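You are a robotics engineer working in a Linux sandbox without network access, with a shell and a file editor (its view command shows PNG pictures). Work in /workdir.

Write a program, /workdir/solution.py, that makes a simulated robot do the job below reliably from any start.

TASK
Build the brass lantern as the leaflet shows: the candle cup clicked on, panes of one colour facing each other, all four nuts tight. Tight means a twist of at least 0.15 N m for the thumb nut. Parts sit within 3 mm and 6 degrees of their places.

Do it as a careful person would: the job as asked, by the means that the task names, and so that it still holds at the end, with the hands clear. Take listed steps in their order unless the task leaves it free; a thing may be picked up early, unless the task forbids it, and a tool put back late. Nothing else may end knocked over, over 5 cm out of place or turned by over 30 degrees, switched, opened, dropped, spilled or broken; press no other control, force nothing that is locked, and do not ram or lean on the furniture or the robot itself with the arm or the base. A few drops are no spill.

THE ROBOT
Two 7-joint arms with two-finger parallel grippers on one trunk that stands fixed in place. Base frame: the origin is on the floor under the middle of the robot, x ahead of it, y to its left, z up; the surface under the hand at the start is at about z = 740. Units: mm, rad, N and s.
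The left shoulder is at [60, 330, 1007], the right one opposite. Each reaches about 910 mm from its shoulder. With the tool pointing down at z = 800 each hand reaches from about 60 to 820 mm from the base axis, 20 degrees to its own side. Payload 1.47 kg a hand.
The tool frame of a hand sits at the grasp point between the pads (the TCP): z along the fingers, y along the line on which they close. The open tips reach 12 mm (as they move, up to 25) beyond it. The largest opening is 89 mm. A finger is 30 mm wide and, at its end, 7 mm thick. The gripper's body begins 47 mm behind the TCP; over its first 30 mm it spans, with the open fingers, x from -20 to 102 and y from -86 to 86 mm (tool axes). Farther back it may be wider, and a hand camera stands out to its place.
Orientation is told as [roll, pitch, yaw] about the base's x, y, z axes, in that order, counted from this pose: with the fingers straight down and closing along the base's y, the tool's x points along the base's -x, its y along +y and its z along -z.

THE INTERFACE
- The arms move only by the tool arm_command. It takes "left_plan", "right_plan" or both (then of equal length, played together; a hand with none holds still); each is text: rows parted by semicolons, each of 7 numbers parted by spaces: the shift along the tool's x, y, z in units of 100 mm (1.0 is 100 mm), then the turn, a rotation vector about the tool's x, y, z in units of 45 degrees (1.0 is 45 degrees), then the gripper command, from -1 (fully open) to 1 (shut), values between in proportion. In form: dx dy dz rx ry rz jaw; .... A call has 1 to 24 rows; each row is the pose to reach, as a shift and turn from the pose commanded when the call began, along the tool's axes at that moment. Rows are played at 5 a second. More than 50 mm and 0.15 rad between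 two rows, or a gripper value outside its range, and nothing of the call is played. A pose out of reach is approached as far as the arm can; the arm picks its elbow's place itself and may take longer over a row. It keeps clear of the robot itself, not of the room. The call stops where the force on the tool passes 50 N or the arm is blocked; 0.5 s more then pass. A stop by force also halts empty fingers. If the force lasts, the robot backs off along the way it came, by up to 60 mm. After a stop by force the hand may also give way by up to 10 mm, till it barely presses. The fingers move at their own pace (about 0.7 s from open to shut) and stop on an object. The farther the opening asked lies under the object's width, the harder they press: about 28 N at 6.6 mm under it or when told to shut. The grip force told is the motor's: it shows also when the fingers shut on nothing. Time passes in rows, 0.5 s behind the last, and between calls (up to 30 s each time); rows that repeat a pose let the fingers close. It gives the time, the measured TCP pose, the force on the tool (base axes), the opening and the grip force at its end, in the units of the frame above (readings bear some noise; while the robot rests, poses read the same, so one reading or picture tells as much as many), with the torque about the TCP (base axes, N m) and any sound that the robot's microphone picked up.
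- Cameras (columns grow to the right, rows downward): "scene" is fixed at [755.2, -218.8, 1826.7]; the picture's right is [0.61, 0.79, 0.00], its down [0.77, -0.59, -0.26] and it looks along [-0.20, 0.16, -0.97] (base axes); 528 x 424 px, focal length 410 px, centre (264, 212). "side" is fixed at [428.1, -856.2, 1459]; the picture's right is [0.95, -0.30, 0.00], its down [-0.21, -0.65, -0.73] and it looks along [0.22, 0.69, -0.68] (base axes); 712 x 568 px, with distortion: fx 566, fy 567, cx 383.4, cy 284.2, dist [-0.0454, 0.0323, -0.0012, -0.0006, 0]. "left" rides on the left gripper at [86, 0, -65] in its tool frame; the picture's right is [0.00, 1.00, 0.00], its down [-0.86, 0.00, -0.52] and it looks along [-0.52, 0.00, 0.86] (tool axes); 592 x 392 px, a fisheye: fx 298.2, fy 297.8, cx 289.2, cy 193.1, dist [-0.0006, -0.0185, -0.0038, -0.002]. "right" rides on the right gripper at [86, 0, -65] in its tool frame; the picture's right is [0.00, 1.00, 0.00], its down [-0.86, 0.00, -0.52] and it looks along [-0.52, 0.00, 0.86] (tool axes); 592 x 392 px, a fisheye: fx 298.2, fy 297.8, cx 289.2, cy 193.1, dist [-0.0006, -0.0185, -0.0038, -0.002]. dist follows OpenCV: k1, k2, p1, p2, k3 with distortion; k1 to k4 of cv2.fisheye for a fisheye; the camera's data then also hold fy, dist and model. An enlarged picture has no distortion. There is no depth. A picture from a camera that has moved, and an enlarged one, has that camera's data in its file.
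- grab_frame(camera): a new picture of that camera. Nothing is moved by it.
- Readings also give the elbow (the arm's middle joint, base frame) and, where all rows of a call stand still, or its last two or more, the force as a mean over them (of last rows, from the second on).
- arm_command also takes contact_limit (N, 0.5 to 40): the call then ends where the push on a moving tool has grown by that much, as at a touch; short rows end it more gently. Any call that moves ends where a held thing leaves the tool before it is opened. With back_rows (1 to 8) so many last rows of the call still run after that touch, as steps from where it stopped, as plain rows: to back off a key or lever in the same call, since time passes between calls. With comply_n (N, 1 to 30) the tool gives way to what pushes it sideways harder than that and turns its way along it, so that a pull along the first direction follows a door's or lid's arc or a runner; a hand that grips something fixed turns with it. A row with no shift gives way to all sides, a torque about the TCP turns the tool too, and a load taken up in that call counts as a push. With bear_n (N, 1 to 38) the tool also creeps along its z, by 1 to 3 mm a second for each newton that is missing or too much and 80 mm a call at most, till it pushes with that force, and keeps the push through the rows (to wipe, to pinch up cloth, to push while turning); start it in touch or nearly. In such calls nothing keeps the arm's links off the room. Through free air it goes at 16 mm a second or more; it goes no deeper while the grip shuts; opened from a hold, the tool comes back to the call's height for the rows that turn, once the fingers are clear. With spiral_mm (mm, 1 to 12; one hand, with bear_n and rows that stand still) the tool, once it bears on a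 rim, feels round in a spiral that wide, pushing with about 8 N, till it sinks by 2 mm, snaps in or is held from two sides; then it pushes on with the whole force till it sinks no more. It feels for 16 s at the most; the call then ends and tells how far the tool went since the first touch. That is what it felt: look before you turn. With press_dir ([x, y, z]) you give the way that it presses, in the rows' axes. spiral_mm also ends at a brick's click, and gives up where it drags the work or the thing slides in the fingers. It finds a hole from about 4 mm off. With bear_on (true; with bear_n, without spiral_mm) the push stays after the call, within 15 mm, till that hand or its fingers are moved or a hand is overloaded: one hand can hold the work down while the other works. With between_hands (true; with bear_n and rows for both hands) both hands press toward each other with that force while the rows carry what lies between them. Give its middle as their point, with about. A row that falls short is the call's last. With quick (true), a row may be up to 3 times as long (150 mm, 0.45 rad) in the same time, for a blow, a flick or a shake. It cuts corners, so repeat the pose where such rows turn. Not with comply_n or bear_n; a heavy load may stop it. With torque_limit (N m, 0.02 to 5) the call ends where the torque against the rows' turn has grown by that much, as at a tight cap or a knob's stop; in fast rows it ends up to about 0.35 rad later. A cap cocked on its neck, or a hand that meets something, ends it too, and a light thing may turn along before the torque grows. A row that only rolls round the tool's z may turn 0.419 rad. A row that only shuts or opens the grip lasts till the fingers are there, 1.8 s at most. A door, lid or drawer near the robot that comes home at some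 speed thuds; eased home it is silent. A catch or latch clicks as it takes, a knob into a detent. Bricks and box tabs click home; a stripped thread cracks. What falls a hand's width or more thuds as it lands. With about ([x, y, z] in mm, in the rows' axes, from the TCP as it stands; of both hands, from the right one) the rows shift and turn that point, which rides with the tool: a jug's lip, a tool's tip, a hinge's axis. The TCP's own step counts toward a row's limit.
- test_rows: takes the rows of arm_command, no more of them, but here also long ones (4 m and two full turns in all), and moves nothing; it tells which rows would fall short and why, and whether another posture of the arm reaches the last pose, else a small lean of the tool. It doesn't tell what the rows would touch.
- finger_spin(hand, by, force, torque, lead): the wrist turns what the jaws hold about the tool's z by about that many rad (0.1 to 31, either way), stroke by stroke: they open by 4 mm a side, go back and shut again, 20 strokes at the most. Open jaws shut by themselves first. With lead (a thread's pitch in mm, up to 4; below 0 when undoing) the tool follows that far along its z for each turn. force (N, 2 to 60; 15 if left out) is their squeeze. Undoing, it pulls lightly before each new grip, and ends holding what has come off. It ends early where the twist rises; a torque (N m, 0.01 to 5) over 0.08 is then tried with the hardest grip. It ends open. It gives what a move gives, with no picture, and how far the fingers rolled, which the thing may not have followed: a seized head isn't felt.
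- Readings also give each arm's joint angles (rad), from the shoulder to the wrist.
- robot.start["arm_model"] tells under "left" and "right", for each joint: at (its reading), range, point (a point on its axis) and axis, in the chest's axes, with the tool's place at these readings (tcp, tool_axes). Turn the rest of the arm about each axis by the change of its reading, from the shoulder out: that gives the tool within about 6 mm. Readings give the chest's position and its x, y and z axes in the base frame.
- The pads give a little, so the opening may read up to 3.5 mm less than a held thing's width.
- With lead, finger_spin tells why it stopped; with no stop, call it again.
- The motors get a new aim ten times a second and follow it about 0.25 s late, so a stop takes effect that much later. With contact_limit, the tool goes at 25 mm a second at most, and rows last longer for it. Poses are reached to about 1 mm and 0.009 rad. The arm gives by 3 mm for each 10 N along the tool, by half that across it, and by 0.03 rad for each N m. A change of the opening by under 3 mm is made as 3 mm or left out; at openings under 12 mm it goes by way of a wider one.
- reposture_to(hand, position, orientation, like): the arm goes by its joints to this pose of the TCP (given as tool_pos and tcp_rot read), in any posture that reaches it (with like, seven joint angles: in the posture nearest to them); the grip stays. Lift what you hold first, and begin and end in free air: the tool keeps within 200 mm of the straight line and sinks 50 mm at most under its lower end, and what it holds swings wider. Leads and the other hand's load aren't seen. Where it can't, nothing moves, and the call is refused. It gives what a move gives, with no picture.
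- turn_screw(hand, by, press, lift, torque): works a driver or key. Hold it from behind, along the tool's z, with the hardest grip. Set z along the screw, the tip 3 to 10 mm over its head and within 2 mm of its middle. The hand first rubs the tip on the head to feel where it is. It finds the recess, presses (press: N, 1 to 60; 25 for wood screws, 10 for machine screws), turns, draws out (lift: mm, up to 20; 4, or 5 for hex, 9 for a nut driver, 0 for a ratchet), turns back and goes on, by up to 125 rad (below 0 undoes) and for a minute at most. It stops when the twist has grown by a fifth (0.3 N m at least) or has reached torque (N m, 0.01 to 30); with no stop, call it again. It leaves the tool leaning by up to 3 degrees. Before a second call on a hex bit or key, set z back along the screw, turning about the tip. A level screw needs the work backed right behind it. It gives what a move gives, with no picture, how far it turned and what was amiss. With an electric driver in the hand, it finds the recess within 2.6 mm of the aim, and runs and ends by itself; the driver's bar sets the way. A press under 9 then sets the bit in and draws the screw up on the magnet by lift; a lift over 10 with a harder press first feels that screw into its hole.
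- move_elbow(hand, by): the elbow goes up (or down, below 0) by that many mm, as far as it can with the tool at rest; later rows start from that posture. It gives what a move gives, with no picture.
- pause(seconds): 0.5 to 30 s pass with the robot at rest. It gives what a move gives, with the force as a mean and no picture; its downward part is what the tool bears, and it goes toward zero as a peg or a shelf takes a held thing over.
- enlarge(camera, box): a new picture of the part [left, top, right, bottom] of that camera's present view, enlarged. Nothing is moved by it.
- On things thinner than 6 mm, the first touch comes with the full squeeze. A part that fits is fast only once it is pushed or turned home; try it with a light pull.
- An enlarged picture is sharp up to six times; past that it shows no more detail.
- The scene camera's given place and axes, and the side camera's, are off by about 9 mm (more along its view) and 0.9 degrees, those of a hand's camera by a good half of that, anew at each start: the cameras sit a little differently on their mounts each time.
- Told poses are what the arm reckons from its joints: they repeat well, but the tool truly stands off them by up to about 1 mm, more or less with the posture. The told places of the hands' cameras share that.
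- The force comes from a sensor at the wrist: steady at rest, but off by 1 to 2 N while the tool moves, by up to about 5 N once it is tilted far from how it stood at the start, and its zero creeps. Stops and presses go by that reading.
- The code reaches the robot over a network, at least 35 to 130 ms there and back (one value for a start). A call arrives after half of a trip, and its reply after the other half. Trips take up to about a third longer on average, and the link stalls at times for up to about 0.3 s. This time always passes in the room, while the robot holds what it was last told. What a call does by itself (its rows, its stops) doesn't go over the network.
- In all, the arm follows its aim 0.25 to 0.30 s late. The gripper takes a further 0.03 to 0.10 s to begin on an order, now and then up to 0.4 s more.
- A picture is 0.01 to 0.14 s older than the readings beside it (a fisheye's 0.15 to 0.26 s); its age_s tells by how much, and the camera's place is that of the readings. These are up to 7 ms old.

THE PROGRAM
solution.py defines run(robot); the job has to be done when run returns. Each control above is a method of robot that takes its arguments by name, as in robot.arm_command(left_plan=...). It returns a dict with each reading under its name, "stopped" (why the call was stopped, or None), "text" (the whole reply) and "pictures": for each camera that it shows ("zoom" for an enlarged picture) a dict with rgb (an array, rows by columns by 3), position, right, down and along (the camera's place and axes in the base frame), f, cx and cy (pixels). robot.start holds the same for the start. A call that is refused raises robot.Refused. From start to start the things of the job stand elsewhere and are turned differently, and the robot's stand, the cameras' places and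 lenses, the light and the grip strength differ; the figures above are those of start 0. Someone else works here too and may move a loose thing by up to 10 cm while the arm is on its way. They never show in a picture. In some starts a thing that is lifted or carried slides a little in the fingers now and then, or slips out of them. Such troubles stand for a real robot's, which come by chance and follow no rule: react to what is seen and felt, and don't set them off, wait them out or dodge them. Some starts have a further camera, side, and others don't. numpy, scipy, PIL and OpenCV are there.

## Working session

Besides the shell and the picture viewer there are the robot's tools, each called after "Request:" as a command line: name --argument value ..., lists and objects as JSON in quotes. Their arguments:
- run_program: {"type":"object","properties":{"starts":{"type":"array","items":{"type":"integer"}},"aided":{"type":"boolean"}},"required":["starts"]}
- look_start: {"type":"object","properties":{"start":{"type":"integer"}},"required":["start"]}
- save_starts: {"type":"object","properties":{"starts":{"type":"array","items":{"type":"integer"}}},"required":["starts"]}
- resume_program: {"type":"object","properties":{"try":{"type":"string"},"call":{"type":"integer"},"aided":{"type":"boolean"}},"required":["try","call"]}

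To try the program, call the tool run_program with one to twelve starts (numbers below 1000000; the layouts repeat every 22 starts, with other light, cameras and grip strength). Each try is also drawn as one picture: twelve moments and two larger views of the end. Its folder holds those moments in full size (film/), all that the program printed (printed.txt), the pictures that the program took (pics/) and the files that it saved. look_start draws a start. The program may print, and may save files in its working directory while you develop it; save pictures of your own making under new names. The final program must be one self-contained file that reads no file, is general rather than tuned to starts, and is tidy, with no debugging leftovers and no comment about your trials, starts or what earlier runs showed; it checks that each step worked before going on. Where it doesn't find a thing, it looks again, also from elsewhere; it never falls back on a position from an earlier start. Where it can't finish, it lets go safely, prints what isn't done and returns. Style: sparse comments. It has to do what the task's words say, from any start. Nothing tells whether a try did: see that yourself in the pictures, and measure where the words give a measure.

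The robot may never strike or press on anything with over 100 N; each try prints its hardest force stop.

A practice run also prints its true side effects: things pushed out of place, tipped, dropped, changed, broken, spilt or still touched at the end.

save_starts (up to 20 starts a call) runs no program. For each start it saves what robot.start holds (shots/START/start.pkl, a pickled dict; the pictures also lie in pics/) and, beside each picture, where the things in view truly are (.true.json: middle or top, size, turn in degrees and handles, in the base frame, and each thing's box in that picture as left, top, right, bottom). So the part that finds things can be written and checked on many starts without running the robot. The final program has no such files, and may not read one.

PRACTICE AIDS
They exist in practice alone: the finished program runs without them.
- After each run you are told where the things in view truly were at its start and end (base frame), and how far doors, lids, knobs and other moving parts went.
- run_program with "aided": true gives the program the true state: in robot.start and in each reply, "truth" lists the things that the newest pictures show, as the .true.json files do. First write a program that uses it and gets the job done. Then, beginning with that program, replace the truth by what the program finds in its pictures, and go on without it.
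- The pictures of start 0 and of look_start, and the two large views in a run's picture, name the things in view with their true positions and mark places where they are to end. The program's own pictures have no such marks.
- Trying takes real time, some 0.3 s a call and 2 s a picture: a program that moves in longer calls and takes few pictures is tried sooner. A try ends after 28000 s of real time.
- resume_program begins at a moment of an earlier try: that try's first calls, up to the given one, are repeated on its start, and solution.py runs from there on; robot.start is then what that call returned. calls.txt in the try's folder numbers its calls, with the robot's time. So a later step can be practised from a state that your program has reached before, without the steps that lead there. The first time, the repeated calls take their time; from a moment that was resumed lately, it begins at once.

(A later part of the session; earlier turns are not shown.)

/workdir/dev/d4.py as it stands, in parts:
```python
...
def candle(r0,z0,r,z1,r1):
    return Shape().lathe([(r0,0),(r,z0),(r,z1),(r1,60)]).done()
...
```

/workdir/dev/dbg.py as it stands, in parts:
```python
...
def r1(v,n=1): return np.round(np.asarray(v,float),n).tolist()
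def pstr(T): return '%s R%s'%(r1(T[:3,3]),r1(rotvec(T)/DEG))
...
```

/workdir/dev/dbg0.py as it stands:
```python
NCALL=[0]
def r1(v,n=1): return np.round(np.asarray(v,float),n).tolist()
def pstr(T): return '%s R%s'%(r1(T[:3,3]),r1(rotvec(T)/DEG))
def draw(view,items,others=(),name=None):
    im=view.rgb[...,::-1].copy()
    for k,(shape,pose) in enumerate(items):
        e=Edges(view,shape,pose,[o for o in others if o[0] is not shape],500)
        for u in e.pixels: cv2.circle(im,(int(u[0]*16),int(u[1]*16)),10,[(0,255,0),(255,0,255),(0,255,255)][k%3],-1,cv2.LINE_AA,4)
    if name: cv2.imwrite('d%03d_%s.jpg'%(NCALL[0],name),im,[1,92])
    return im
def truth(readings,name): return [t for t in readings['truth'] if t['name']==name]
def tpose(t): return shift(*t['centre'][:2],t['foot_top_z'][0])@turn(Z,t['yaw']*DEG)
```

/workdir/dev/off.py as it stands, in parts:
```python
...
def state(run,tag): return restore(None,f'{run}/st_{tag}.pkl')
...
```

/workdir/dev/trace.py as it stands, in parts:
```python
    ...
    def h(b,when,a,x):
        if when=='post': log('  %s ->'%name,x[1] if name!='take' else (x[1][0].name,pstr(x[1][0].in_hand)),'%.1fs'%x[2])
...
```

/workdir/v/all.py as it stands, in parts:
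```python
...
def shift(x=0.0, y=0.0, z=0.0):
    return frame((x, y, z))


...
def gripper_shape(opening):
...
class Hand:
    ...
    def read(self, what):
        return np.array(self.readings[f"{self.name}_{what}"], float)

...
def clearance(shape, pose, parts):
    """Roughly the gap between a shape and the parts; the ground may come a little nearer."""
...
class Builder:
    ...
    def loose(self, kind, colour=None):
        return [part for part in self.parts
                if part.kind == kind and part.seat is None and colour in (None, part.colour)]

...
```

View /workdir/v/a.png

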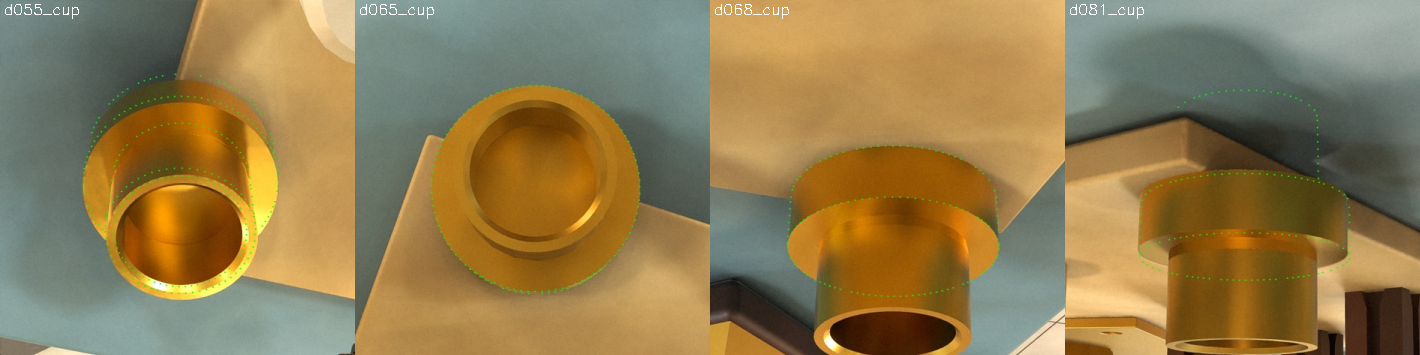

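```bash
cd /workdir; cat > dev/t26.py <<'E'
exec(open('/workdir/dev/off.py').read())
b=state('019_start23','m71'); cup=b.loose('cup')[0]; candle=b.loose('candle')[0]; h=b.hands[1]
print(pstr(h.aim),pstr(candle.pose))
for d in range(0,60,5):
    T=h.aim@shift(z=d); print(d,r1(T[:3,3]),round(clearance(gripper_shape(54),T,[candle]),1))
E
python3 dev/t26.py; sed -n 215,330p runs/019_start23/log.txt | grep -v "^  #" | cut -c1-200 | grep -v "P p\(ane\|anel\|ost\) \|P nut\|P board\|P rack\|P foot\|P roof\|plan .* None\|=== saved\|missing" | head -60
```

```text
[553.8, -185.2, 825.8] R[-128.7, 93.3, 33.9] [604.3, -162.7, 750.2] R[-0.1, 0.1, 0.0]
0 [553.8, -185.2, 825.8] 4.7
5 [553.1, -182.8, 821.5] 2.5
10 [552.3, -180.5, 817.1] 2.3
15 [551.6, -178.1, 812.8] 4.5
20 [550.8, -175.8, 808.4] 2.9
25 [550.1, -173.4, 804.1] 4.4
30 [549.3, -171.0, 799.7] 4.4
35 [548.6, -168.7, 795.4] 3.3
40 [547.8, -166.3, 791.0] 3.2
45 [547.1, -164.0, 786.7] 4.4
50 [546.3, -161.6, 782.4] 4.4
55 [545.6, -159.2, 778.0] 4.5
    P candle white  [597.4, -104.7, 751.5] 1.05 tilt 89 truth d[-0.6, 0.3, 0.5] yaw -37.0 tilt 90 z[736.0, 765.0]
    P cup brass  [543.8, -154.6, 763.6] 0.79 tilt 0 truth d[-0.2, 0.4, 1.6] yaw 163.0 tilt 0 z[749.0, 776.0]
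  plan left cup [543.8, -154.6, 763.6] ('cost 0.16', '[0.0, 0.0, 39.9] R[127.3, -127.3, -0.0]', 43, 'pick', [39.21, 1.08, -0.78, 0.0], [-0.0, 0.0, -1.0], 'place', [117.63, 0.88, 0.04, 0.0], [0.0, 0.0,
  plan right cup [543.8, -154.6, 763.6] ('cost 0.16', '[1.6, 0.9, 39.8] R[172.5, 46.2, -7.5]', 43, 'pick', [185.86, 0.81, 0.16, 0.02], [-0.08, -0.04, -1.0], 'place', [95.56, 1.02, -0.07, 0.01], [-0.08
  sight cup [543.2, -154.9, 749.2] R[0.1, 0.0, -0.0] scores [0.76] truth d[-0.8, 0.1, 0.7] yaw 163.0 tilt 0 z[749.0, 776.0]
  feel -> -0.5514145466933736 1.4s
  take -> ('right', '[1.7, -0.0, 39.8] R[-172.5, -46.2, 7.5]') 14.2s
  lantern [566.8, -1.4, 740.1] R[0.1, -0.1, 43.9] score 0.69 step [0.0, 0.2, -0.6] [0.03, -0.11, -0.03] truth d[-1.2, -0.7, 0.6] yaw 44.0 tilt 0 z[740.0, 892.0]
  lantern [568.5, -1.1, 739.9] R[-0.1, -0.3, 43.9] score 0.65 step [1.4, -0.7, -0.1] [-0.15, -0.22, 0.01] truth d[-1.3, -0.5, 0.1] yaw 44.0 tilt 0 z[740.0, 892.0]
  load score [0.73, 0.73] step [-0.57, -0.03, -0.03] [-0.01, -0.31, 0.0] doubt [0.08, 0.05, 0.07] [0.2, 0.23, 0.0]
  RELERR cup [0.5, -0.2, -0.1] tilt 1 est 0.3
  lantern [566.5, -1.6, 739.8] R[0.1, -0.1, 43.9] score 0.76 step [-0.3, 0.1, -0.2] [0.01, -0.13, 0.0] truth d[-1.3, -0.5, 0.1] yaw 44.0 tilt 0 z[740.0, 892.0]
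  feel -> 0.10709404228474807 1.6s
  feel -> 6.407094042283999 1.3s
  lower -> None 2.8s
  lantern [566.9, -1.4, 740.1] R[0.1, -0.1, 43.8] score 0.72 step [0.5, -0.1, 0.2] [0.01, -0.11, -0.02] truth d[-1.6, -0.7, -0.2] yaw 44.0 tilt 0 z[740.0, 892.0]
  lantern [568.6, -1.1, 739.9] R[-0.1, -0.3, 43.9] score 0.68 step [1.8, -0.9, 0.1] [-0.15, -0.22, -0.0] truth d[-1.6, -0.7, -0.2] yaw 44.0 tilt 0 z[740.0, 892.0]
  confirm cup [0.54] best 0.54 [0.0, 0.0, 0.1] R[0.0, 0.1, -0.0] n [265, 197] truth d[-1.5, -0.7, -0.6] yaw 162.0 tilt 0 z[764.0, 791.0]
STEP 1 fit_next ()
  !! take the candle can't be taken to its place
  !! take the candle can't be gripped
  !! set_aside the candle can't be gripped
  feel -> 0.5445783426475153 1.8s
  !! shove the candle had to be pushed free
MISHAP 117 try 1 the candle had to be pushed free
  lantern [567.2, -1.7, 740.3] R[0.0, -0.0, 44.0] score 0.61 step [0.6, -0.5, 0.4] [0.02, -0.05, 0.1] truth d[-1.6, -0.7, -0.2] yaw 44.0 tilt 0 z[740.0, 892.0]
  register post 8.7s
    P candle white  [581.3, -116.4, 750.9] 0.94 tilt 90 truth d[-0.7, -0.4, 0.9] yaw -31.0 tilt 90 z[736.0, 765.0]
  !! take the candle can't be taken to its place
  !! take the candle can't be gripped
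  !! set_aside the candle can't be gripped
  !! shove the candle can't be gripped or pushed
MISHAP 127 try 2 the candle can't be gripped or pushed
  lantern [567.2, -1.6, 740.6] R[0.0, -0.0, 44.0] score 0.60 step [0.1, 0.1, 0.3] [-0.0, -0.05, 0.05] truth d[-0.9, -0.7, 0.3] yaw 44.0 tilt 0 z[740.0, 892.0]
  register post 7.1s
```

```bash
cd /workdir; f=runs/019_start24/log.txt; n=$(grep -n "MISHAP 54" $f | cut -d: -f1); sed -n $((n-22)),$((n+28))p $f | cut -c1-230 | grep -v "=== saved\|plan"; echo ------; f=runs/019_start36/log.txt; grep -n "MISHAP\|STEP 1[5-9]" $f
```

```text
  #40 124s/169 r arm_c n11  -> [560.4, -126.8, 844.3] F[0.1, -0.3, 0.0] T[0.04, 0.02, 0.0] op42.8/0.0 q[0.3, 0.4, 0.1, 1.9, -0.1, 0.9, -0.1]  e[-1.0, 0.5, 0.1][-0.02, 0.13, -0.11]
  sight cup [559.2, -130.5, 749.4] R[-0.0, 0.2, 0.0] scores [0.65] truth d[-0.7, -0.5, 0.9] yaw -90.0 tilt 0 z[749.0, 776.0]
  #42 125s/171 r arm_c n2  -> [558.9, -130.3, 829.2] F[-0.2, 0.3, 0.1] T[-0.05, -0.03, 0.0] op42.8/0.1 q[0.3, 0.4, 0.1, 1.9, -0.1, 0.8, -0.1]  e[-0.6, 0.2, -0.1][-0.18, -0.08, -0.12]
  #43 128s/172 r arm_c n8 {'contact_limit': 4} -> [559.3, -130.2, 789.1] F[0.1, 0.0, -0.2] T[-0.01, 0.02, -0.01] op42.8/0.1 q[0.3, 0.5, 0.1, 2.0, -0.1, 0.7, -0.1]  e[-0.1, 0.3, -0.2][-0.18, -0.08, -0.12]
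  feel -> -0.24540737636904938 1.5s
  #44 129s/173 r arm_c n1  -> [559.2, -130.3, 789.1] F[-0.3, 0.4, 0.1] T[-0.02, 0.04, 0.01] op26.8/27.9 q[0.3, 0.5, 0.1, 2.0, -0.1, 0.7, -0.1]  e[-0.2, 0.2, -0.2][-0.0, 0.42, -0.12]
  take -> ('right', '[0.0, -0.0, 39.9] R[173.9, 46.6, 0.0]') 16.7s
  #45 130s/174 r arm_c n3  -> [559.2, -131.0, 824.9] F[0.2, -0.2, -0.9] T[0.03, 0.04, -0.01] op26.8/27.9 q[0.3, 0.4, 0.1, 1.9, -0.1, 0.8, -0.1]  e[-0.2, -0.5, 0.6][-0.0, 0.42, -0.12]
  #46 133s/177 r arm_c n12  -> [569.1, 8.5, 946.3] F[0.0, 0.0, -0.8] T[-0.01, 0.01, -0.01] op26.8/27.5 q[0.4, 0.5, 0.3, 1.4, -0.1, 1.2, -0.3]  e[0.1, -0.1, 0.4][-0.03, 0.05, -0.28]
  #48 136s/182 l arm_c n13  -> [459.0, 289.3, 1038.2] F[-1.1, 2.8, -0.3] T[-0.36, -0.15, -0.11] op88.7/0.0 q[0.0, -0.6, -0.1, 2.5, 0.5, 0.8, -0.1]  e[-0.1, -0.1, -0.2][0.1, -0.16, 0.12]
  lantern [569.8, 7.4, 740.1] R[0.0, 0.1, -17.0] score 0.63 step [0.8, -0.7, 0.2] [0.03, 0.06, 0.03] truth d[-0.7, 0.2, -0.1] yaw 73.0 tilt 0 z[740.0, 892.0]
  lantern [569.7, 9.2, 739.8] R[0.1, -0.1, -16.8] score 0.65 step [-0.8, 1.5, -0.3] [0.14, -0.05, 0.21] truth d[-0.1, -0.6, 0.1] yaw 73.0 tilt 0 z[740.0, 892.0]
  load score [0.62, 0.61] step [-0.11, 0.05, 0.12] [-0.2, 0.51, 0.0] doubt [0.1, 0.06, 0.1] [0.2, 0.25, 0.0]
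  RELERR cup [-0.9, 0.1, 0.3] tilt 1 est 0.5
  #50 138s/185 r arm_c n1  -> [570.0, 7.6, 946.1] F[-0.9, -0.7, -0.7] T[0.12, -0.1, 0.0] op26.8/28.1 q[0.4, 0.5, 0.3, 1.4, -0.1, 1.2, -0.4]  e[-0.1, 0.1, -0.1][0.29, -0.16, 0.21]
  #51 143s/190 r arm_c n6 {'contact_limit': 4} -> [569.7, 7.8, 827.3] F[-0.1, -0.1, -0.4] T[0.02, -0.01, 0.0] op26.8/27.8 q[0.4, 0.6, 0.2, 1.6, -0.2, 1.0, -0.3]  e[-0.3, 0.3, 0.1][-0.05, 0.05, 0.21]
  lantern [570.0, 7.6, 740.0] R[0.1, 0.0, -17.0] score 0.64 step [0.1, 0.1, -0.1] [0.1, 0.06, 0.0] truth d[-0.1, -0.6, 0.1] yaw 73.0 tilt 0 z[740.0, 892.0]
  #53 144s/192 r arm_c n2  -> [570.0, 7.8, 820.0] F[0.2, 0.2, -0.7] T[-0.03, 0.02, 0.0] op26.8/27.6 q[0.4, 0.7, 0.2, 1.6, -0.2, 0.9, -0.3]  e[-0.1, 0.2, -0.0][0.18, 0.02, 0.21]
  #54 146s/193 r arm_c n5 {'contact_limit': 12} -> [570.7, 7.8, 810.9] F[-2.4, -1.2, 4.1] T[-0.1, 0.04, 0.0] op26.8/27.7 q[0.4, 0.7, 0.2, 1.6, -0.2, 0.9, -0.3]  e[0.6, 0.1, 2.9][0.04, 0.08, 0.15]
  feel -> 2.8589243462374614 1.3s
  !! lower the cup didn't go in
MISHAP 54 try 1 the cup didn't go in
  #55 149s/196 r arm_c n11  -> [570.2, 7.8, 946.0] F[0.4, -0.1, -1.0] T[0.0, 0.06, 0.0] op26.8/27.7 q[0.4, 0.5, 0.3, 1.4, -0.1, 1.2, -0.4]  e[0.1, 0.1, -0.2][0.14, 0.02, 0.15]
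  take -> ('right', '[0.1, 0.1, 40.0] R[173.8, 46.6, -0.9]') 0.0s
  #56 150s/197 r arm_c n4  -> [570.2, 7.7, 945.9] F[0.3, -0.1, -0.9] T[0.01, 0.05, 0.0] op26.8/27.9 q[0.4, 0.5, 0.3, 1.4, -0.1, 1.2, -0.4]  e[0.0, 0.3, -0.1][0.18, 0.02, 0.21]
  lantern [569.6, 7.9, 740.2] R[0.1, 0.1, -17.0] score 0.64 step [-0.4, 0.3, 0.2] [0.05, 0.07, 0.01] truth d[0.0, -0.6, 0.0] yaw 73.0 tilt 0 z[740.0, 892.0]
  lantern [569.8, 9.2, 739.6] R[0.1, -0.0, -16.8] score 0.64 step [-0.3, 1.2, -0.6] [0.14, -0.03, 0.19] truth d[-0.3, -0.2, 0.2] yaw 73.0 tilt 0 z[740.0, 892.0]
  load score [0.6, 0.6] step [0.22, -0.01, -0.15] [-0.02, -0.56, 0.0] doubt [0.11, 0.06, 0.1] [0.2, 0.27, 0.0]
  RELERR cup [-0.2, 0.6, -0.6] tilt 1 est 0.4
  #59 152s/200 r arm_c n1  -> [570.2, 7.7, 945.9] F[0.1, 0.1, -0.9] T[-0.02, 0.03, -0.01] op26.8/27.5 q[0.4, 0.5, 0.3, 1.4, -0.1, 1.2, -0.4]  e[0.4, 0.1, -0.1][-0.25, 0.28, 0.19]
  #60 157s/206 r arm_c n6 {'contact_limit': 4} -> [569.7, 7.7, 826.9] F[0.1, 0.3, -0.6] T[-0.05, 0.02, 0.0] op26.8/27.9 q[0.4, 0.6, 0.2, 1.6, -0.2, 0.9, -0.3]  e[0.0, 0.0, -0.1][0.25, 0.1, -0.32]
  lantern [569.9, 7.7, 740.0] R[0.1, 0.0, -17.0] score 0.63 step [0.2, -0.1, -0.2] [0.08, 0.05, -0.0] truth d[-0.3, -0.2, 0.2] yaw 73.0 tilt 0 z[740.0, 892.0]
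  #62 158s/207 r arm_c n2  -> [569.3, 6.9, 820.0] F[0.6, 0.2, -0.5] T[-0.03, 0.09, 0.0] op26.8/28.1 q[0.4, 0.6, 0.2, 1.6, -0.2, 0.9, -0.3]  e[-0.6, -0.6, 0.2][0.23, 0.13, -0.32]
  #63 160s/209 r arm_c n5 {'contact_limit': 12} -> [569.8, 7.2, 807.8] F[0.1, 0.0, -0.7] T[0.0, 0.02, 0.0] op26.8/27.9 q[0.4, 0.7, 0.2, 1.6, -0.2, 0.9, -0.3]  e[0.1, -0.1, -0.0][0.17, 0.1, -0.24]
  feel -> -0.044013685908222196 1.5s
  #64 161s/210 r arm_c n4 {'contact_limit': 5} -> [570.1, 7.3, 805.4] F[-0.1, -0.4, 0.1] T[0.04, -0.01, 0.0] op26.8/28.0 q[0.4, 0.7, 0.2, 1.6, -0.2, 0.9, -0.3] ['stopped in row 3'] e[0.4, -0.0, 6.6][0.11, 0.0, -0.24]
  feel -> 6.555986314091069 1.6s
  lower -> None 3.0s
  #65 164s/214 r arm_c n15 {'contact_limit': 30} -> [570.6, 8.8, 799.1] F[0.2, 2.1, -0.7] T[-0.13, -0.18, 0.05] op26.8/28.0 q[0.4, 0.7, 0.2, 1.6, -0.2, 0.9, -0.3] ['heard: snap', 'stopped in row 1'] e[0.5, 1.5, 23.7][-0.35, -0.12,
  #66 165s/214 r arm_c n1  -> [569.9, 7.1, 798.6] F[-0.4, 0.0, -0.4] T[0.01, -0.05, 0.0] op43.2/0.0 q[0.4, 0.7, 0.2, 1.6, -0.2, 0.9, -0.3]  e[-0.7, -1.7, -0.5][0.0, 0.0, 0.0]
  #67 168s/215 r arm_c n8  -> [570.0, 7.1, 929.8] F[0.0, -0.2, -0.3] T[0.03, 0.01, -0.01] op43.2/0.0 q[0.4, 0.5, 0.3, 1.4, -0.1, 1.2, -0.3]  e[-0.6, -1.7, 0.0][0.0, 0.0, -0.0]
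  lantern [569.3, 7.3, 739.8] R[0.0, 0.1, -17.0] score 0.62 step [-0.4, -0.4, -0.2] [0.02, 0.09, 0.02] truth d[-0.1, -0.4, -0.0] yaw 73.0 tilt 0 z[740.0, 892.0]
  lantern [569.5, 8.8, 739.5] R[0.1, -0.1, -16.8] score 0.68 step [-0.8, 0.9, -0.5] [0.15, -0.03, 0.23] truth d[-0.1, -0.4, -0.0] yaw 73.0 tilt 0 z[740.0, 892.0]
  confirm cup [0.47] best 0.47 [0.0, 0.0, 0.1] R[0.1, 0.1, -0.0] n [263, 250] truth d[-0.1, -0.4, -0.5] yaw -62.0 tilt 0 z[764.0, 791.0]
STEP 1 fit_next ()
------
577:STEP 15 fit_next ()
637:STEP 16 fit_next ()
696:STEP 17 fit_next ()
723:MISHAP 420 try 1 the nut is not where it was
796:STEP 18 fit_next ()
875:MISHAP 511 try 1 the nut didn't go in
888:MISHAP 517 try 2 the nut didn't go in
901:MISHAP 523 try 3 the nut didn't go in
937:MISHAP 544 try 4 the nut didn't go in
964:STEP 19 put_down ()
966:STEP 19 stand_clear ()
```

```bash
cd /workdir; f=runs/019_start36/log.txt; sed -n '696,760p' $f | cut -c1-200 | grep -v "=== saved\|plan.*None\|^  #\|P board\|P rack"; echo ...;  sed -n '850,963p' $f | cut -c1-215 | grep -v "=== saved\|plan.*None\|lantern \["
```

```text
STEP 17 fit_next ()
  !! take the nut can't be taken to its place
  !! take the nut can't be gripped
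  !! set_aside the nut can't be gripped
  !! take the nut can't be taken to its place
  plan right nut [890.7, -304.2, 751.8] ('cost 1.64', '[0.0, 19.1, 6.5] R[39.0, 39.0, -83.7]', 41, 'pick', [11.06, 0.63, 1.99, 0.75], [0.55, -0.34, -0.76], 'place', [55.5, 1.25, 0.99, 0.72], [-0.0, -0
  !! sight the nut is not where it was
  sight nut [876.7, -295.4, 751.8] R[81.5, 44.9, 45.0] scores [0.34, 0.32, 0.31, 0.24] 
  !! take the nut is not where it was
  !! set_aside the nut is not where it was
MISHAP 420 try 1 the nut is not where it was
  register post 7.0s
    P foot brass  [567.2, -4.1, 817.4] 0.73 tilt 0 truth d[-0.8, -1.1, 1.4] yaw -32.0 tilt 0 z[740.0, 892.0]
    P nut brass  [556.5, -474.1, 759.7] 0.65 tilt 64 
    P nut brass  [800.0, -274.5, 753.9] 0.61 tilt 90 
    missing []
  !! take the nut can't be taken to its place
  plan right nut [556.5, -474.1, 759.7] ('cost 1.10', '[0.0, 14.0, 35.3] R[110.4, -110.4, 29.6]', 41, 'pick', [118.06, 1.25, 0.63, 0.48], [-0.38, -0.41, -0.83], 'place', [242.49, 0.47, -1.79, 1.11], [
  sight nut [564.7, -488.3, 762.2] R[19.0, -115.3, -118.7] scores [0.66, 0.65, 0.18, 0.21] 
  plan right nut [559.4, -472.6, 762.7] ('cost 1.85', '[0.0, 16.8, 32.6] R[104.1, 104.1, -37.9]', 41, 'pick', [250.64, 0.79, -2.39, 1.44], [0.24, -0.71, -0.66], 'place', [39.66, 1.62, -0.54, 0.39], [-
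  sight nut [564.5, -488.0, 761.9] R[19.1, -115.0, -118.8] scores [0.58, 0.58, 0.25, 0.31] 
  feel -> -0.6231095318017319 1.8s
  take -> ('right', '[8.1, 0.0, 35.8] R[-104.1, -104.1, 37.9]') 23.2s
  load score [0.68, 0.67] step [-1.15, 0.15, -0.34] [-0.13, -0.28, -0.02] doubt [0.32, 0.09, 0.28] [0.24, 0.26, 0.33]
...
  set_aside -> None 28.8s
  plan right nut [698.4, -318.0, 765.1] ('cost 0.02', '[0.0, 0.0, 34.0] R[23.5, -178.5, -0.0]', 41, 'pick', [85.16, 0.92, -0.02, 0.0], [-0.0, 0.0, -1.0], 'place', [117.47, 1.08, 0.58, 0.0], [-0.0, 0.0, -1.0]) 0.3s
  #497 1434s/1863 r arm_c n14  -> [696.4, -327.0, 834.3] F[-0.7, -0.7, 0.7] T[0.08, -0.11, -0.01] op41.3/0.1 q[-0.5, 0.7, 0.6, 1.6, 0.0, 0.9, -0.8]  e[0.8, -0.3, 0.2][-0.03, 0.06, 0.05]
  #498 1437s/1865 r arm_c n14  -> [699.0, -318.3, 837.1] F[-0.3, -0.4, 0.6] T[0.07, -0.07, 0.01] op41.3/0.0 q[-0.1, 0.7, 0.2, 1.4, -0.2, 1.0, 0.1]  e[0.4, -0.2, -0.5][0.04, 0.03, -0.16]
  sight nut [698.2, -317.9, 749.9] R[-0.1, -0.3, 0.0] scores [0.68, 0.68, 0.33, 0.35] 
  plan right nut [698.2, -317.8, 766.4] ('cost 0.02', '[0.0, 0.0, 34.0] R[180.0, 0.0, 0.0]', 41, 'pick', [87.41, 0.91, -0.02, 0.0], [0.0, -0.0, -1.0], 'place', [117.47, 1.08, 0.58, 0.0], [-0.0, 0.0, -1.0]) 0.3s
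  #500 1439s/1869 r arm_c n4  -> [698.3, -317.8, 838.8] F[-0.4, -0.5, 0.7] T[0.09, -0.07, 0.02] op41.3/0.1 q[-0.1, 0.7, 0.2, 1.4, -0.2, 1.0, 0.1]  e[0.5, -0.2, -0.1][0.02, 0.08, 0.26]
  sight nut [698.2, -317.7, 749.8] R[-0.1, -0.2, 0.0] scores [0.69, 0.69, 0.33, 0.34] 
  #502 1440s/1872 r arm_c n2  -> [698.2, -318.3, 823.5] F[-0.8, -0.6, 0.7] T[0.11, -0.14, 0.02] op41.3/0.1 q[-0.1, 0.7, 0.2, 1.4, -0.2, 1.0, 0.1]  e[0.3, -0.7, -0.3][-0.03, 0.12, 0.21]
  #503 1444s/1875 r arm_c n8 {'contact_limit': 4} -> [698.1, -318.2, 783.3] F[-0.9, -0.5, 0.7] T[0.09, -0.14, 0.02] op41.3/0.2 q[-0.1, 0.8, 0.2, 1.4, -0.2, 0.9, 0.1]  e[0.1, -0.5, -0.5][-0.03, 0.12, 0.32]
  feel -> -0.5005119304761347 3.3s
  #504 1445s/1877 r arm_c n1  -> [698.3, -317.9, 783.8] F[-0.8, -0.3, 0.9] T[0.07, -0.15, 0.02] op24.8/25.7 q[-0.1, 0.8, 0.2, 1.4, -0.2, 0.9, 0.1]  e[0.3, -0.2, -0.0][-0.03, 0.12, -0.32]
  take -> ('right', '[0.0, -0.0, 34.0] R[180.0, 0.0, 0.0]') 18.1s
  #505 1446s/1880 r arm_c n3  -> [697.5, -318.0, 819.1] F[-1.0, -0.3, 0.1] T[0.05, -0.17, 0.01] op24.8/26.0 q[-0.1, 0.7, 0.2, 1.4, -0.2, 1.0, 0.1]  e[-0.5, -0.3, 0.3][-0.03, 0.12, -0.21]
  #506 1451s/1887 r arm_c n19  -> [585.4, -72.0, 940.6] F[-0.8, -0.2, 0.2] T[0.04, -0.14, 0.02] op24.8/25.8 q[0.0, 0.5, 0.5, 1.6, -0.3, 1.2, -0.4]  e[-0.2, 0.2, -0.6][-0.11, -0.13, -0.17]
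  #508 1454s/1892 l arm_c n12  -> [410.8, 254.7, 1039.5] F[-0.4, -0.1, -1.0] T[-0.06, -0.13, 0.02] op18.9/0.0 q[0.0, -0.8, 0.1, 2.7, 0.5, 0.8, 0.2]  e[0.1, 0.2, -0.2][0.18, -0.11, -0.07]
  load score [0.56, 0.57] step [-0.16, 0.28, -0.12] [0.09, -0.02, 0.0] doubt [0.21, 0.07, 0.18] [0.27, 0.41, 0.0]
  #510 1455s/1896 r arm_c n2  -> [584.9, -72.7, 934.5] F[-0.3, -0.5, 0.5] T[0.09, -0.07, 0.02] op24.3/25.7 q[0.0, 0.5, 0.5, 1.6, -0.3, 1.2, -0.4]  e[0.0, 0.1, 0.1][-0.13, -0.0, 0.06]
  #511 1458s/1899 r arm_c n6 {'contact_limit': 12} -> [584.7, -72.3, 924.5] F[-1.6, -0.6, 0.1] T[0.14, -0.09, 0.01] op24.8/25.7 q[0.0, 0.5, 0.5, 1.6, -0.3, 1.1, -0.4] ['stopped in row 6'] e[-0.2, 0.5, 7.1][-0.14, 0.
  feel -> 7.12498575565102 3.5s
  !! lower the nut didn't go in
MISHAP 511 try 1 the nut didn't go in
  #512 1460s/1902 r arm_c n7  -> [584.2, -72.7, 998.2] F[-0.9, -0.2, 0.6] T[0.04, -0.16, 0.02] op24.8/25.7 q[0.0, 0.4, 0.5, 1.5, -0.2, 1.3, -0.4]  e[-0.5, -0.4, 0.7][0.04, -0.16, -0.11]
  plan right nut [584.4, -73.0, 980.8] ('cost 0.05', '[0.2, 0.3, 33.9] R[179.9, -0.0, 0.0]', 41, 'pick', [88.34, 1.3, 0.57, 0.0], [0.0, -0.0, -1.0], 'place', [118.75, 1.08, 0.57, 0.0], [0.0, 0.0, -1.0]) 0.0s
  take -> ('right', '[-0.2, 0.2, 33.9] R[-179.9, 0.0, -0.0]') 0.0s
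  #513 1462s/1905 r arm_c n7  -> [585.5, -72.8, 941.0] F[-0.9, -0.7, 0.3] T[0.12, -0.17, 0.03] op24.8/26.5 q[0.0, 0.5, 0.5, 1.6, -0.2, 1.2, -0.4]  e[0.6, 0.0, -0.4][-0.13, -0.0, 0.06]
  load score [0.55, 0.56] step [-0.34, 0.09, 0.3] [0.16, -3.02, 0.0] doubt [0.21, 0.06, 0.19] [0.26, 0.41, 0.0]
  #516 1463s/1909 r arm_c n2  -> [584.4, -73.6, 934.3] F[-1.2, -0.8, 0.4] T[0.11, -0.18, 0.01] op24.8/25.9 q[-0.0, 0.4, 0.5, 1.7, -0.2, 1.1, -0.4]  e[-0.1, -0.6, -0.1][0.16, -0.04, -0.12]
  #517 1466s/1913 r arm_c n6 {'contact_limit': 12} -> [583.9, -72.6, 924.4] F[-2.3, 0.2, 0.2] T[0.02, -0.13, 0.02] op24.8/25.7 q[-0.0, 0.4, 0.5, 1.7, -0.2, 1.1, -0.4] ['stopped in row 6'] e[-0.6, 0.6, 7.0][0.04, 0.0
  feel -> 6.977390197158728 3.2s
  !! lower the nut didn't go in
MISHAP 517 try 2 the nut didn't go in
  #518 1468s/1915 r arm_c n7  -> [584.5, -73.2, 998.3] F[-0.8, -0.5, 0.5] T[0.07, -0.14, 0.01] op24.8/25.7 q[0.0, 0.4, 0.6, 1.5, -0.2, 1.2, -0.5]  e[0.6, -0.6, 0.8][0.07, -0.11, -0.06]
  plan right nut [584.9, -73.2, 980.6] ('cost 0.01', '[-0.2, 0.4, 34.2] R[179.7, 0.0, 4.8]', 41, 'pick', [100.45, 1.23, 0.59, 0.03], [0.03, 0.05, -1.0], 'place', [130.64, 1.01, 0.6, 0.03], [0.03, 0.04, -1.0]) 0.0s
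  take -> ('right', '[-1.7, 0.3, 34.1] R[-179.7, -0.0, -4.8]') 0.0s
  #519 1470s/1918 r arm_c n7  -> [584.9, -73.2, 940.8] F[-1.0, -0.6, 0.9] T[0.08, -0.16, 0.01] op24.8/25.9 q[0.0, 0.4, 0.5, 1.6, -0.2, 1.1, -0.4]  e[0.4, -0.2, -0.6][0.16, -0.04, -0.01]
  load score [0.57, 0.58] step [0.46, 0.03, -0.35] [0.11, -2.9, 0.0] doubt [0.2, 0.06, 0.17] [0.26, 0.39, 0.0]
  #522 1472s/1922 r arm_c n2  -> [583.6, -72.3, 934.3] F[-0.7, -1.1, 0.4] T[0.16, -0.12, 0.02] op24.8/25.3 q[-0.0, 0.4, 0.5, 1.7, -0.2, 1.0, -0.5]  e[-0.5, 0.7, 0.0][-0.25, 0.24, -0.13]
  #523 1474s/1925 r arm_c n6 {'contact_limit': 12} -> [583.9, -71.8, 924.2] F[-1.6, -0.7, 0.8] T[0.04, -0.13, 0.01] op24.8/25.9 q[-0.0, 0.4, 0.5, 1.7, -0.2, 1.0, -0.5] ['stopped in row 6'] e[-0.0, 1.0, 6.9][0.18, -0
  feel -> 6.89982547410596 3.2s
  !! lower the nut didn't go in
MISHAP 523 try 3 the nut didn't go in
  #524 1477s/1931 l arm_c n11  -> [350.1, 440.2, 1020.8] F[-0.5, -0.1, -0.4] T[0.02, -0.08, -0.01] op18.9/0.1 q[-0.3, -0.6, -0.1, 2.4, -0.0, 1.3, 0.2]  e[0.1, 0.2, 0.8][0.0, -0.13, 0.15]
  #525 1479s/1934 r arm_c n7  -> [583.9, -72.9, 998.1] F[-0.9, -0.6, 0.2] T[0.08, -0.16, 0.01] op24.8/25.5 q[-0.0, 0.3, 0.6, 1.6, -0.1, 1.2, -0.5]  e[0.0, -1.1, 0.5][-0.06, -0.1, -0.01]
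  !! take the nut can't be taken to its place
  plan right nut [584.9, -72.1, 980.9] ('cost 0.04', '[-1.2, 0.5, 33.7] R[179.4, 0.0, 9.3]', 41, 'pick', [112.53, 1.15, 0.6, 0.06], [0.06, 0.09, -0.99], 'place', [190.97, 0.57, -0.04, 0.02], [0.1, -0.01, -0.99]) 0.0
  take -> ('right', '[-2.3, 0.3, 33.7] R[-179.4, -0.0, -9.3]') 0.0s
  #526 1483s/1940 r arm_c n19  -> [619.4, -317.8, 810.5] F[-1.2, -0.3, 0.6] T[0.05, -0.18, 0.02] op24.8/25.8 q[-0.2, 0.4, 0.2, 2.0, -0.1, 0.6, 0.1]  e[0.6, -0.3, -0.2][-0.05, 0.21, 0.18]
  load score [0.6, 0.6] step [0.71, -0.03, -0.47] [0.18, -4.6, 0.0] doubt [0.22, 0.04, 0.2] [0.24, 0.28, 0.0]
  #528 1485s/1943 r arm_c n2  -> [616.9, -317.6, 802.5] F[-1.3, -0.7, 0.9] T[0.13, -0.18, 0.05] op24.8/26.1 q[-0.1, 0.4, 0.2, 2.1, -0.2, 0.5, 0.1]  e[-0.4, -0.1, 0.5][0.13, 0.06, 0.17]
  #529 1487s/1947 r arm_c n9 {'contact_limit': 4} -> [617.5, -318.1, 782.7] F[-0.9, -0.9, 1.3] T[0.14, -0.16, 0.05] op24.8/25.8 q[-0.1, 0.5, 0.2, 2.1, -0.2, 0.4, 0.2] ['stopped in row 9'] e[0.4, -0.5, 4.5][0.09, 0.0
  feel -> 4.537376839595519 3.6s
  #530 1488s/1948 r arm_c n1  -> [617.5, -318.1, 782.6] F[-1.0, -0.9, 0.9] T[0.14, -0.14, 0.05] op40.3/0.1 q[-0.1, 0.5, 0.2, 2.1, -0.2, 0.4, 0.2]  e[0.0, 0.0, -0.1][-0.0, 0.0, 0.0]
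  #531 1490s/1949 r arm_c n4  -> [617.1, -316.8, 825.3] F[-0.9, -0.7, 1.2] T[0.11, -0.12, 0.04] op40.3/0.0 q[-0.2, 0.4, 0.2, 2.1, -0.1, 0.5, 0.1]  e[-0.4, 1.3, -0.2][-0.0, -0.0, 0.0]
  set_aside -> None 15.2s
  plan right nut [620.2, -318.5, 766.2] ('cost 0.10', '[0.0, 0.0, 34.0] R[142.8, -109.6, 0.0]', 41, 'pick', [163.8, 0.74, -1.32, 0.0], [-0.0, 0.0, -1.0], 'place', [119.17, 1.08, 0.57, 0.0], [0.0, 0.0, -1.0]) 0.2s
  #532 1494s/1952 r arm_c n20  -> [620.5, -319.4, 838.4] F[-0.2, -0.7, 1.0] T[0.12, -0.06, 0.02] op40.3/0.1 q[0.1, 0.4, -0.0, 1.8, 0.0, 0.9, 1.3]  e[0.2, -0.7, -0.3][-0.29, -0.16, -0.26]
  sight nut [621.3, -318.3, 749.8] R[-0.3, -0.2, 0.0] scores [0.48, 0.48, 0.25, 0.27] 
  #534 1496s/1955 r arm_c n2  -> [620.8, -317.6, 824.1] F[-0.8, -0.8, 1.0] T[0.15, -0.14, 0.03] op40.3/0.1 q[0.1, 0.5, -0.0, 1.8, 0.0, 0.8, 1.3]  e[-0.3, 0.4, 0.3][0.14, 0.09, -0.09]
  #535 1499s/1957 r arm_c n8 {'contact_limit': 4} -> [621.6, -318.3, 783.9] F[-0.8, -0.8, 1.1] T[0.13, -0.14, 0.03] op40.3/0.1 q[0.1, 0.5, -0.0, 1.9, 0.0, 0.7, 1.3]  e[0.4, -0.1, 0.1][0.14, 0.09, -0.09]
  feel -> 0.14393161666017773 2.0s
  #536 1500s/1958 r arm_c n1  -> [621.4, -318.3, 783.7] F[-0.9, -0.6, 1.0] T[0.12, -0.15, 0.02] op24.8/25.3 q[0.1, 0.5, -0.0, 1.9, 0.0, 0.7, 1.3]  e[0.2, -0.1, -0.1][-0.24, -0.25, -0.09]
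  take -> ('right', '[-0.0, -0.0, 34.0] R[142.8, -109.6, -0.0]') 8.6s
  #537 1501s/1959 r arm_c n3  -> [621.5, -318.6, 818.8] F[-0.9, -0.5, 0.7] T[0.09, -0.16, 0.01] op24.8/26.4 q[0.1, 0.5, -0.1, 1.8, 0.0, 0.8, 1.3]  e[0.3, -0.4, 0.0][-0.24, -0.25, -0.09]
  #538 1505s/1964 r arm_c n17  -> [598.7, -168.0, 834.1] F[-0.8, -0.7, 0.3] T[0.13, -0.15, 0.02] op24.8/26.0 q[0.1, 0.5, 0.2, 1.8, -0.1, 0.9, 0.3]  e[0.1, -0.2, 0.1][0.0, -0.09, 0.14]
  #539 1509s/1969 r arm_c n17  -> [584.0, -73.3, 940.6] F[-0.8, -0.4, 0.9] T[0.08, -0.14, 0.02] op24.8/25.8 q[0.1, 0.4, 0.5, 1.6, -0.2, 1.2, -0.4]  e[-0.5, 0.1, -1.0][-0.18, 0.05, -0.01]
  #541 1513s/1973 l arm_c n13  -> [457.8, 278.4, 1041.4] F[-0.3, -0.2, -0.9] T[-0.05, -0.1, 0.02] op18.9/0.1 q[0.0, -0.6, -0.1, 2.5, 0.5, 0.8, -0.1]  e[0.3, 0.9, 1.1][-0.19, 0.16, 0.07]
  load score [0.55, 0.56] step [-1.08, 0.23, 0.17] [-0.08, -0.67, 0.0] doubt [0.26, 0.07, 0.23] [0.26, 0.4, 0.0]
  #543 1514s/1977 r arm_c n2  -> [586.1, -72.9, 934.0] F[-0.9, -0.8, 0.7] T[0.14, -0.17, 0.02] op24.8/25.7 q[0.1, 0.4, 0.5, 1.6, -0.2, 1.1, -0.4]  e[0.3, -0.5, -0.6][-0.3, -0.1, 0.1]
  #544 1516s/1980 r arm_c n6 {'contact_limit': 12} -> [586.7, -72.6, 926.5] F[-0.9, -0.6, 1.4] T[0.13, -0.17, 0.03] op24.8/25.9 q[0.1, 0.4, 0.5, 1.6, -0.2, 1.1, -0.4] ['stopped in row 6'] e[0.8, -0.0, 8.9][-0.1, -0.
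  feel -> 8.888494915752444 3.7s
  !! lower the nut didn't go in
MISHAP 544 try 4 the nut didn't go in
  #545 1520s/1988 l arm_c n13  -> [349.9, 440.7, 1020.8] F[-0.3, -0.6, -0.4] T[0.08, -0.04, -0.02] op18.9/0.0 q[-0.3, -0.6, -0.1, 2.4, -0.0, 1.3, 0.2]  e[-0.1, 0.7, 0.8][-0.05, 0.1, -0.02]
  #546 1522s/1991 r arm_c n7  -> [586.3, -72.9, 997.9] F[-1.0, -0.4, 0.5] T[0.07, -0.18, 0.0] op24.8/26.1 q[0.1, 0.4, 0.5, 1.5, -0.2, 1.3, -0.5]  e[-0.4, -0.3, 0.1][0.14, 0.45, 0.01]
  plan right nut [586.0, -73.8, 980.2] ('cost 0.53', '[0.4, -0.8, 34.2] R[142.5, -109.4, 0.9]', 41, 'pick', [88.58, 1.29, 0.58, 0.01], [0.0, 0.01, -1.0], 'place', [119.38, 1.07, 0.58, 0.01], [0.0, 0.01, -1.0]) 0.0s
  take -> ('right', '[-1.3, 0.3, 34.2] R[-142.5, 109.4, -0.9]') 0.0s
  #547 1524s/1993 r arm_c n7  -> [585.7, -72.2, 941.5] F[-1.0, -0.5, 0.3] T[0.1, -0.18, 0.03] op24.8/26.2 q[0.1, 0.4, 0.5, 1.6, -0.2, 1.2, -0.4]  e[-0.1, 0.3, -0.1][-0.04, 0.01, 0.1]
  #549 1527s/1998 l arm_c n11  -> [410.2, 254.5, 1041.0] F[-0.4, -0.2, -1.0] T[-0.04, -0.14, 0.03] op18.9/0.1 q[0.0, -0.8, 0.1, 2.7, 0.5, 0.8, 0.2]  e[-0.4, 0.8, 0.9][-0.26, 0.1, 0.08]
  load score [0.59, 0.59] step [-0.05, 0.07, -0.0] [-0.02, -0.09, 0.0] doubt [0.26, 0.07, 0.24] [0.26, 0.39, 0.0]
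  #551 1528s/2000 r arm_c n2  -> [584.1, -72.2, 935.0] F[-1.2, -0.9, 0.2] T[0.14, -0.2, 0.02] op24.8/25.9 q[0.1, 0.4, 0.5, 1.6, -0.2, 1.1, -0.4]  e[0.9, 0.4, 0.1][-0.02, 0.19, 0.05]
  #552 1530s/2003 r arm_c n6 {'contact_limit': 12} -> [583.4, -72.4, 918.6] F[-1.9, 0.0, 1.1] T[0.05, -0.15, 0.02] op24.8/26.0 q[0.1, 0.4, 0.4, 1.6, -0.2, 1.1, -0.4]  e[-0.1, 0.1, 0.7][-0.06, 0.16, 0.03]
  feel -> 0.6702214222131777 2.7s
  #553 1531s/2006 r arm_c n4 {'contact_limit': 5} -> [583.4, -72.4, 918.6] F[-1.6, -0.3, 0.9] T[0.08, -0.21, 0.02] op24.8/25.9 q[0.1, 0.4, 0.4, 1.6, -0.2, 1.1, -0.4] ['stopped in row 3'] e[-0.1, 0.1, 10.7][-0.01, 0.
  feel -> 10.67022142221215 2.4s
  lower -> None 5.1s
  #554 1592s/2094 r finge n1 {'by': 16, 'lead': 1.0, 'torque': 0.3} -> [583.3, -72.7, 915.4] F[-1.4, -0.9, 0.9] T[0.14, -0.24, 0.02] op37.6/0.0 q[0.2, 0.4, 0.3, 1.6, -0.1, 1.1, -0.2] ['fingers rolled: 16.005', 'stro
  #555 1654s/2206 r finge n1 {'by': 16, 'lead': 1.0, 'torque': 0.3} -> [582.9, -73.1, 912.3] F[-1.0, -0.9, 0.8] T[0.15, -0.18, 0.02] op37.6/0.0 q[0.3, 0.4, 0.2, 1.7, -0.1, 1.1, 0.1] ['fingers rolled: 16.005', 'strok
  #556 1655s/2207 r arm_c n2  -> [582.9, -73.1, 914.3] F[-0.6, -1.3, 0.4] T[0.21, -0.13, 0.0] op40.3/0.1 q[0.3, 0.4, 0.2, 1.7, -0.1, 1.1, 0.1]  e[0.0, 0.0, -0.5][0.0, -0.0, 0.0]
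  #557 1692s/2267 r finge n1 {'by': 16, 'lead': 1.0, 'torque': 0.3} -> [582.8, -73.1, 913.8] F[-0.8, -1.0, 0.7] T[0.17, -0.15, 0.01] op37.6/0.1 q[0.3, 0.4, 0.2, 1.7, -0.1, 1.1, 0.1] ['fingers rolled: 5.986', 'stroke
  screw_down -> True 261.7s
  #558 1694s/2268 r arm_c n1  -> [582.8, -73.1, 913.8] F[-0.7, -1.1, 0.7] T[0.19, -0.14, 0.02] op40.8/0.0 q[0.3, 0.4, 0.2, 1.7, -0.1, 1.1, 0.1]  e[0.0, 0.0, 0.0][0.0, -0.0, 0.0]
  #559 1696s/2269 r arm_c n6  -> [582.9, -73.2, 988.5] F[-0.8, -0.9, 0.8] T[0.15, -0.16, 0.0] op40.8/0.1 q[0.3, 0.4, 0.2, 1.5, -0.1, 1.3, 0.1]  e[0.1, -0.1, 0.1][0.0, -0.0, 0.0]
  confirm nut [0.73, 0.73, 0.73, 0.56] best 0.73 [0.4, 0.0, 0.3] R[-0.0, 0.0, 0.0] n [166, 53] 
```

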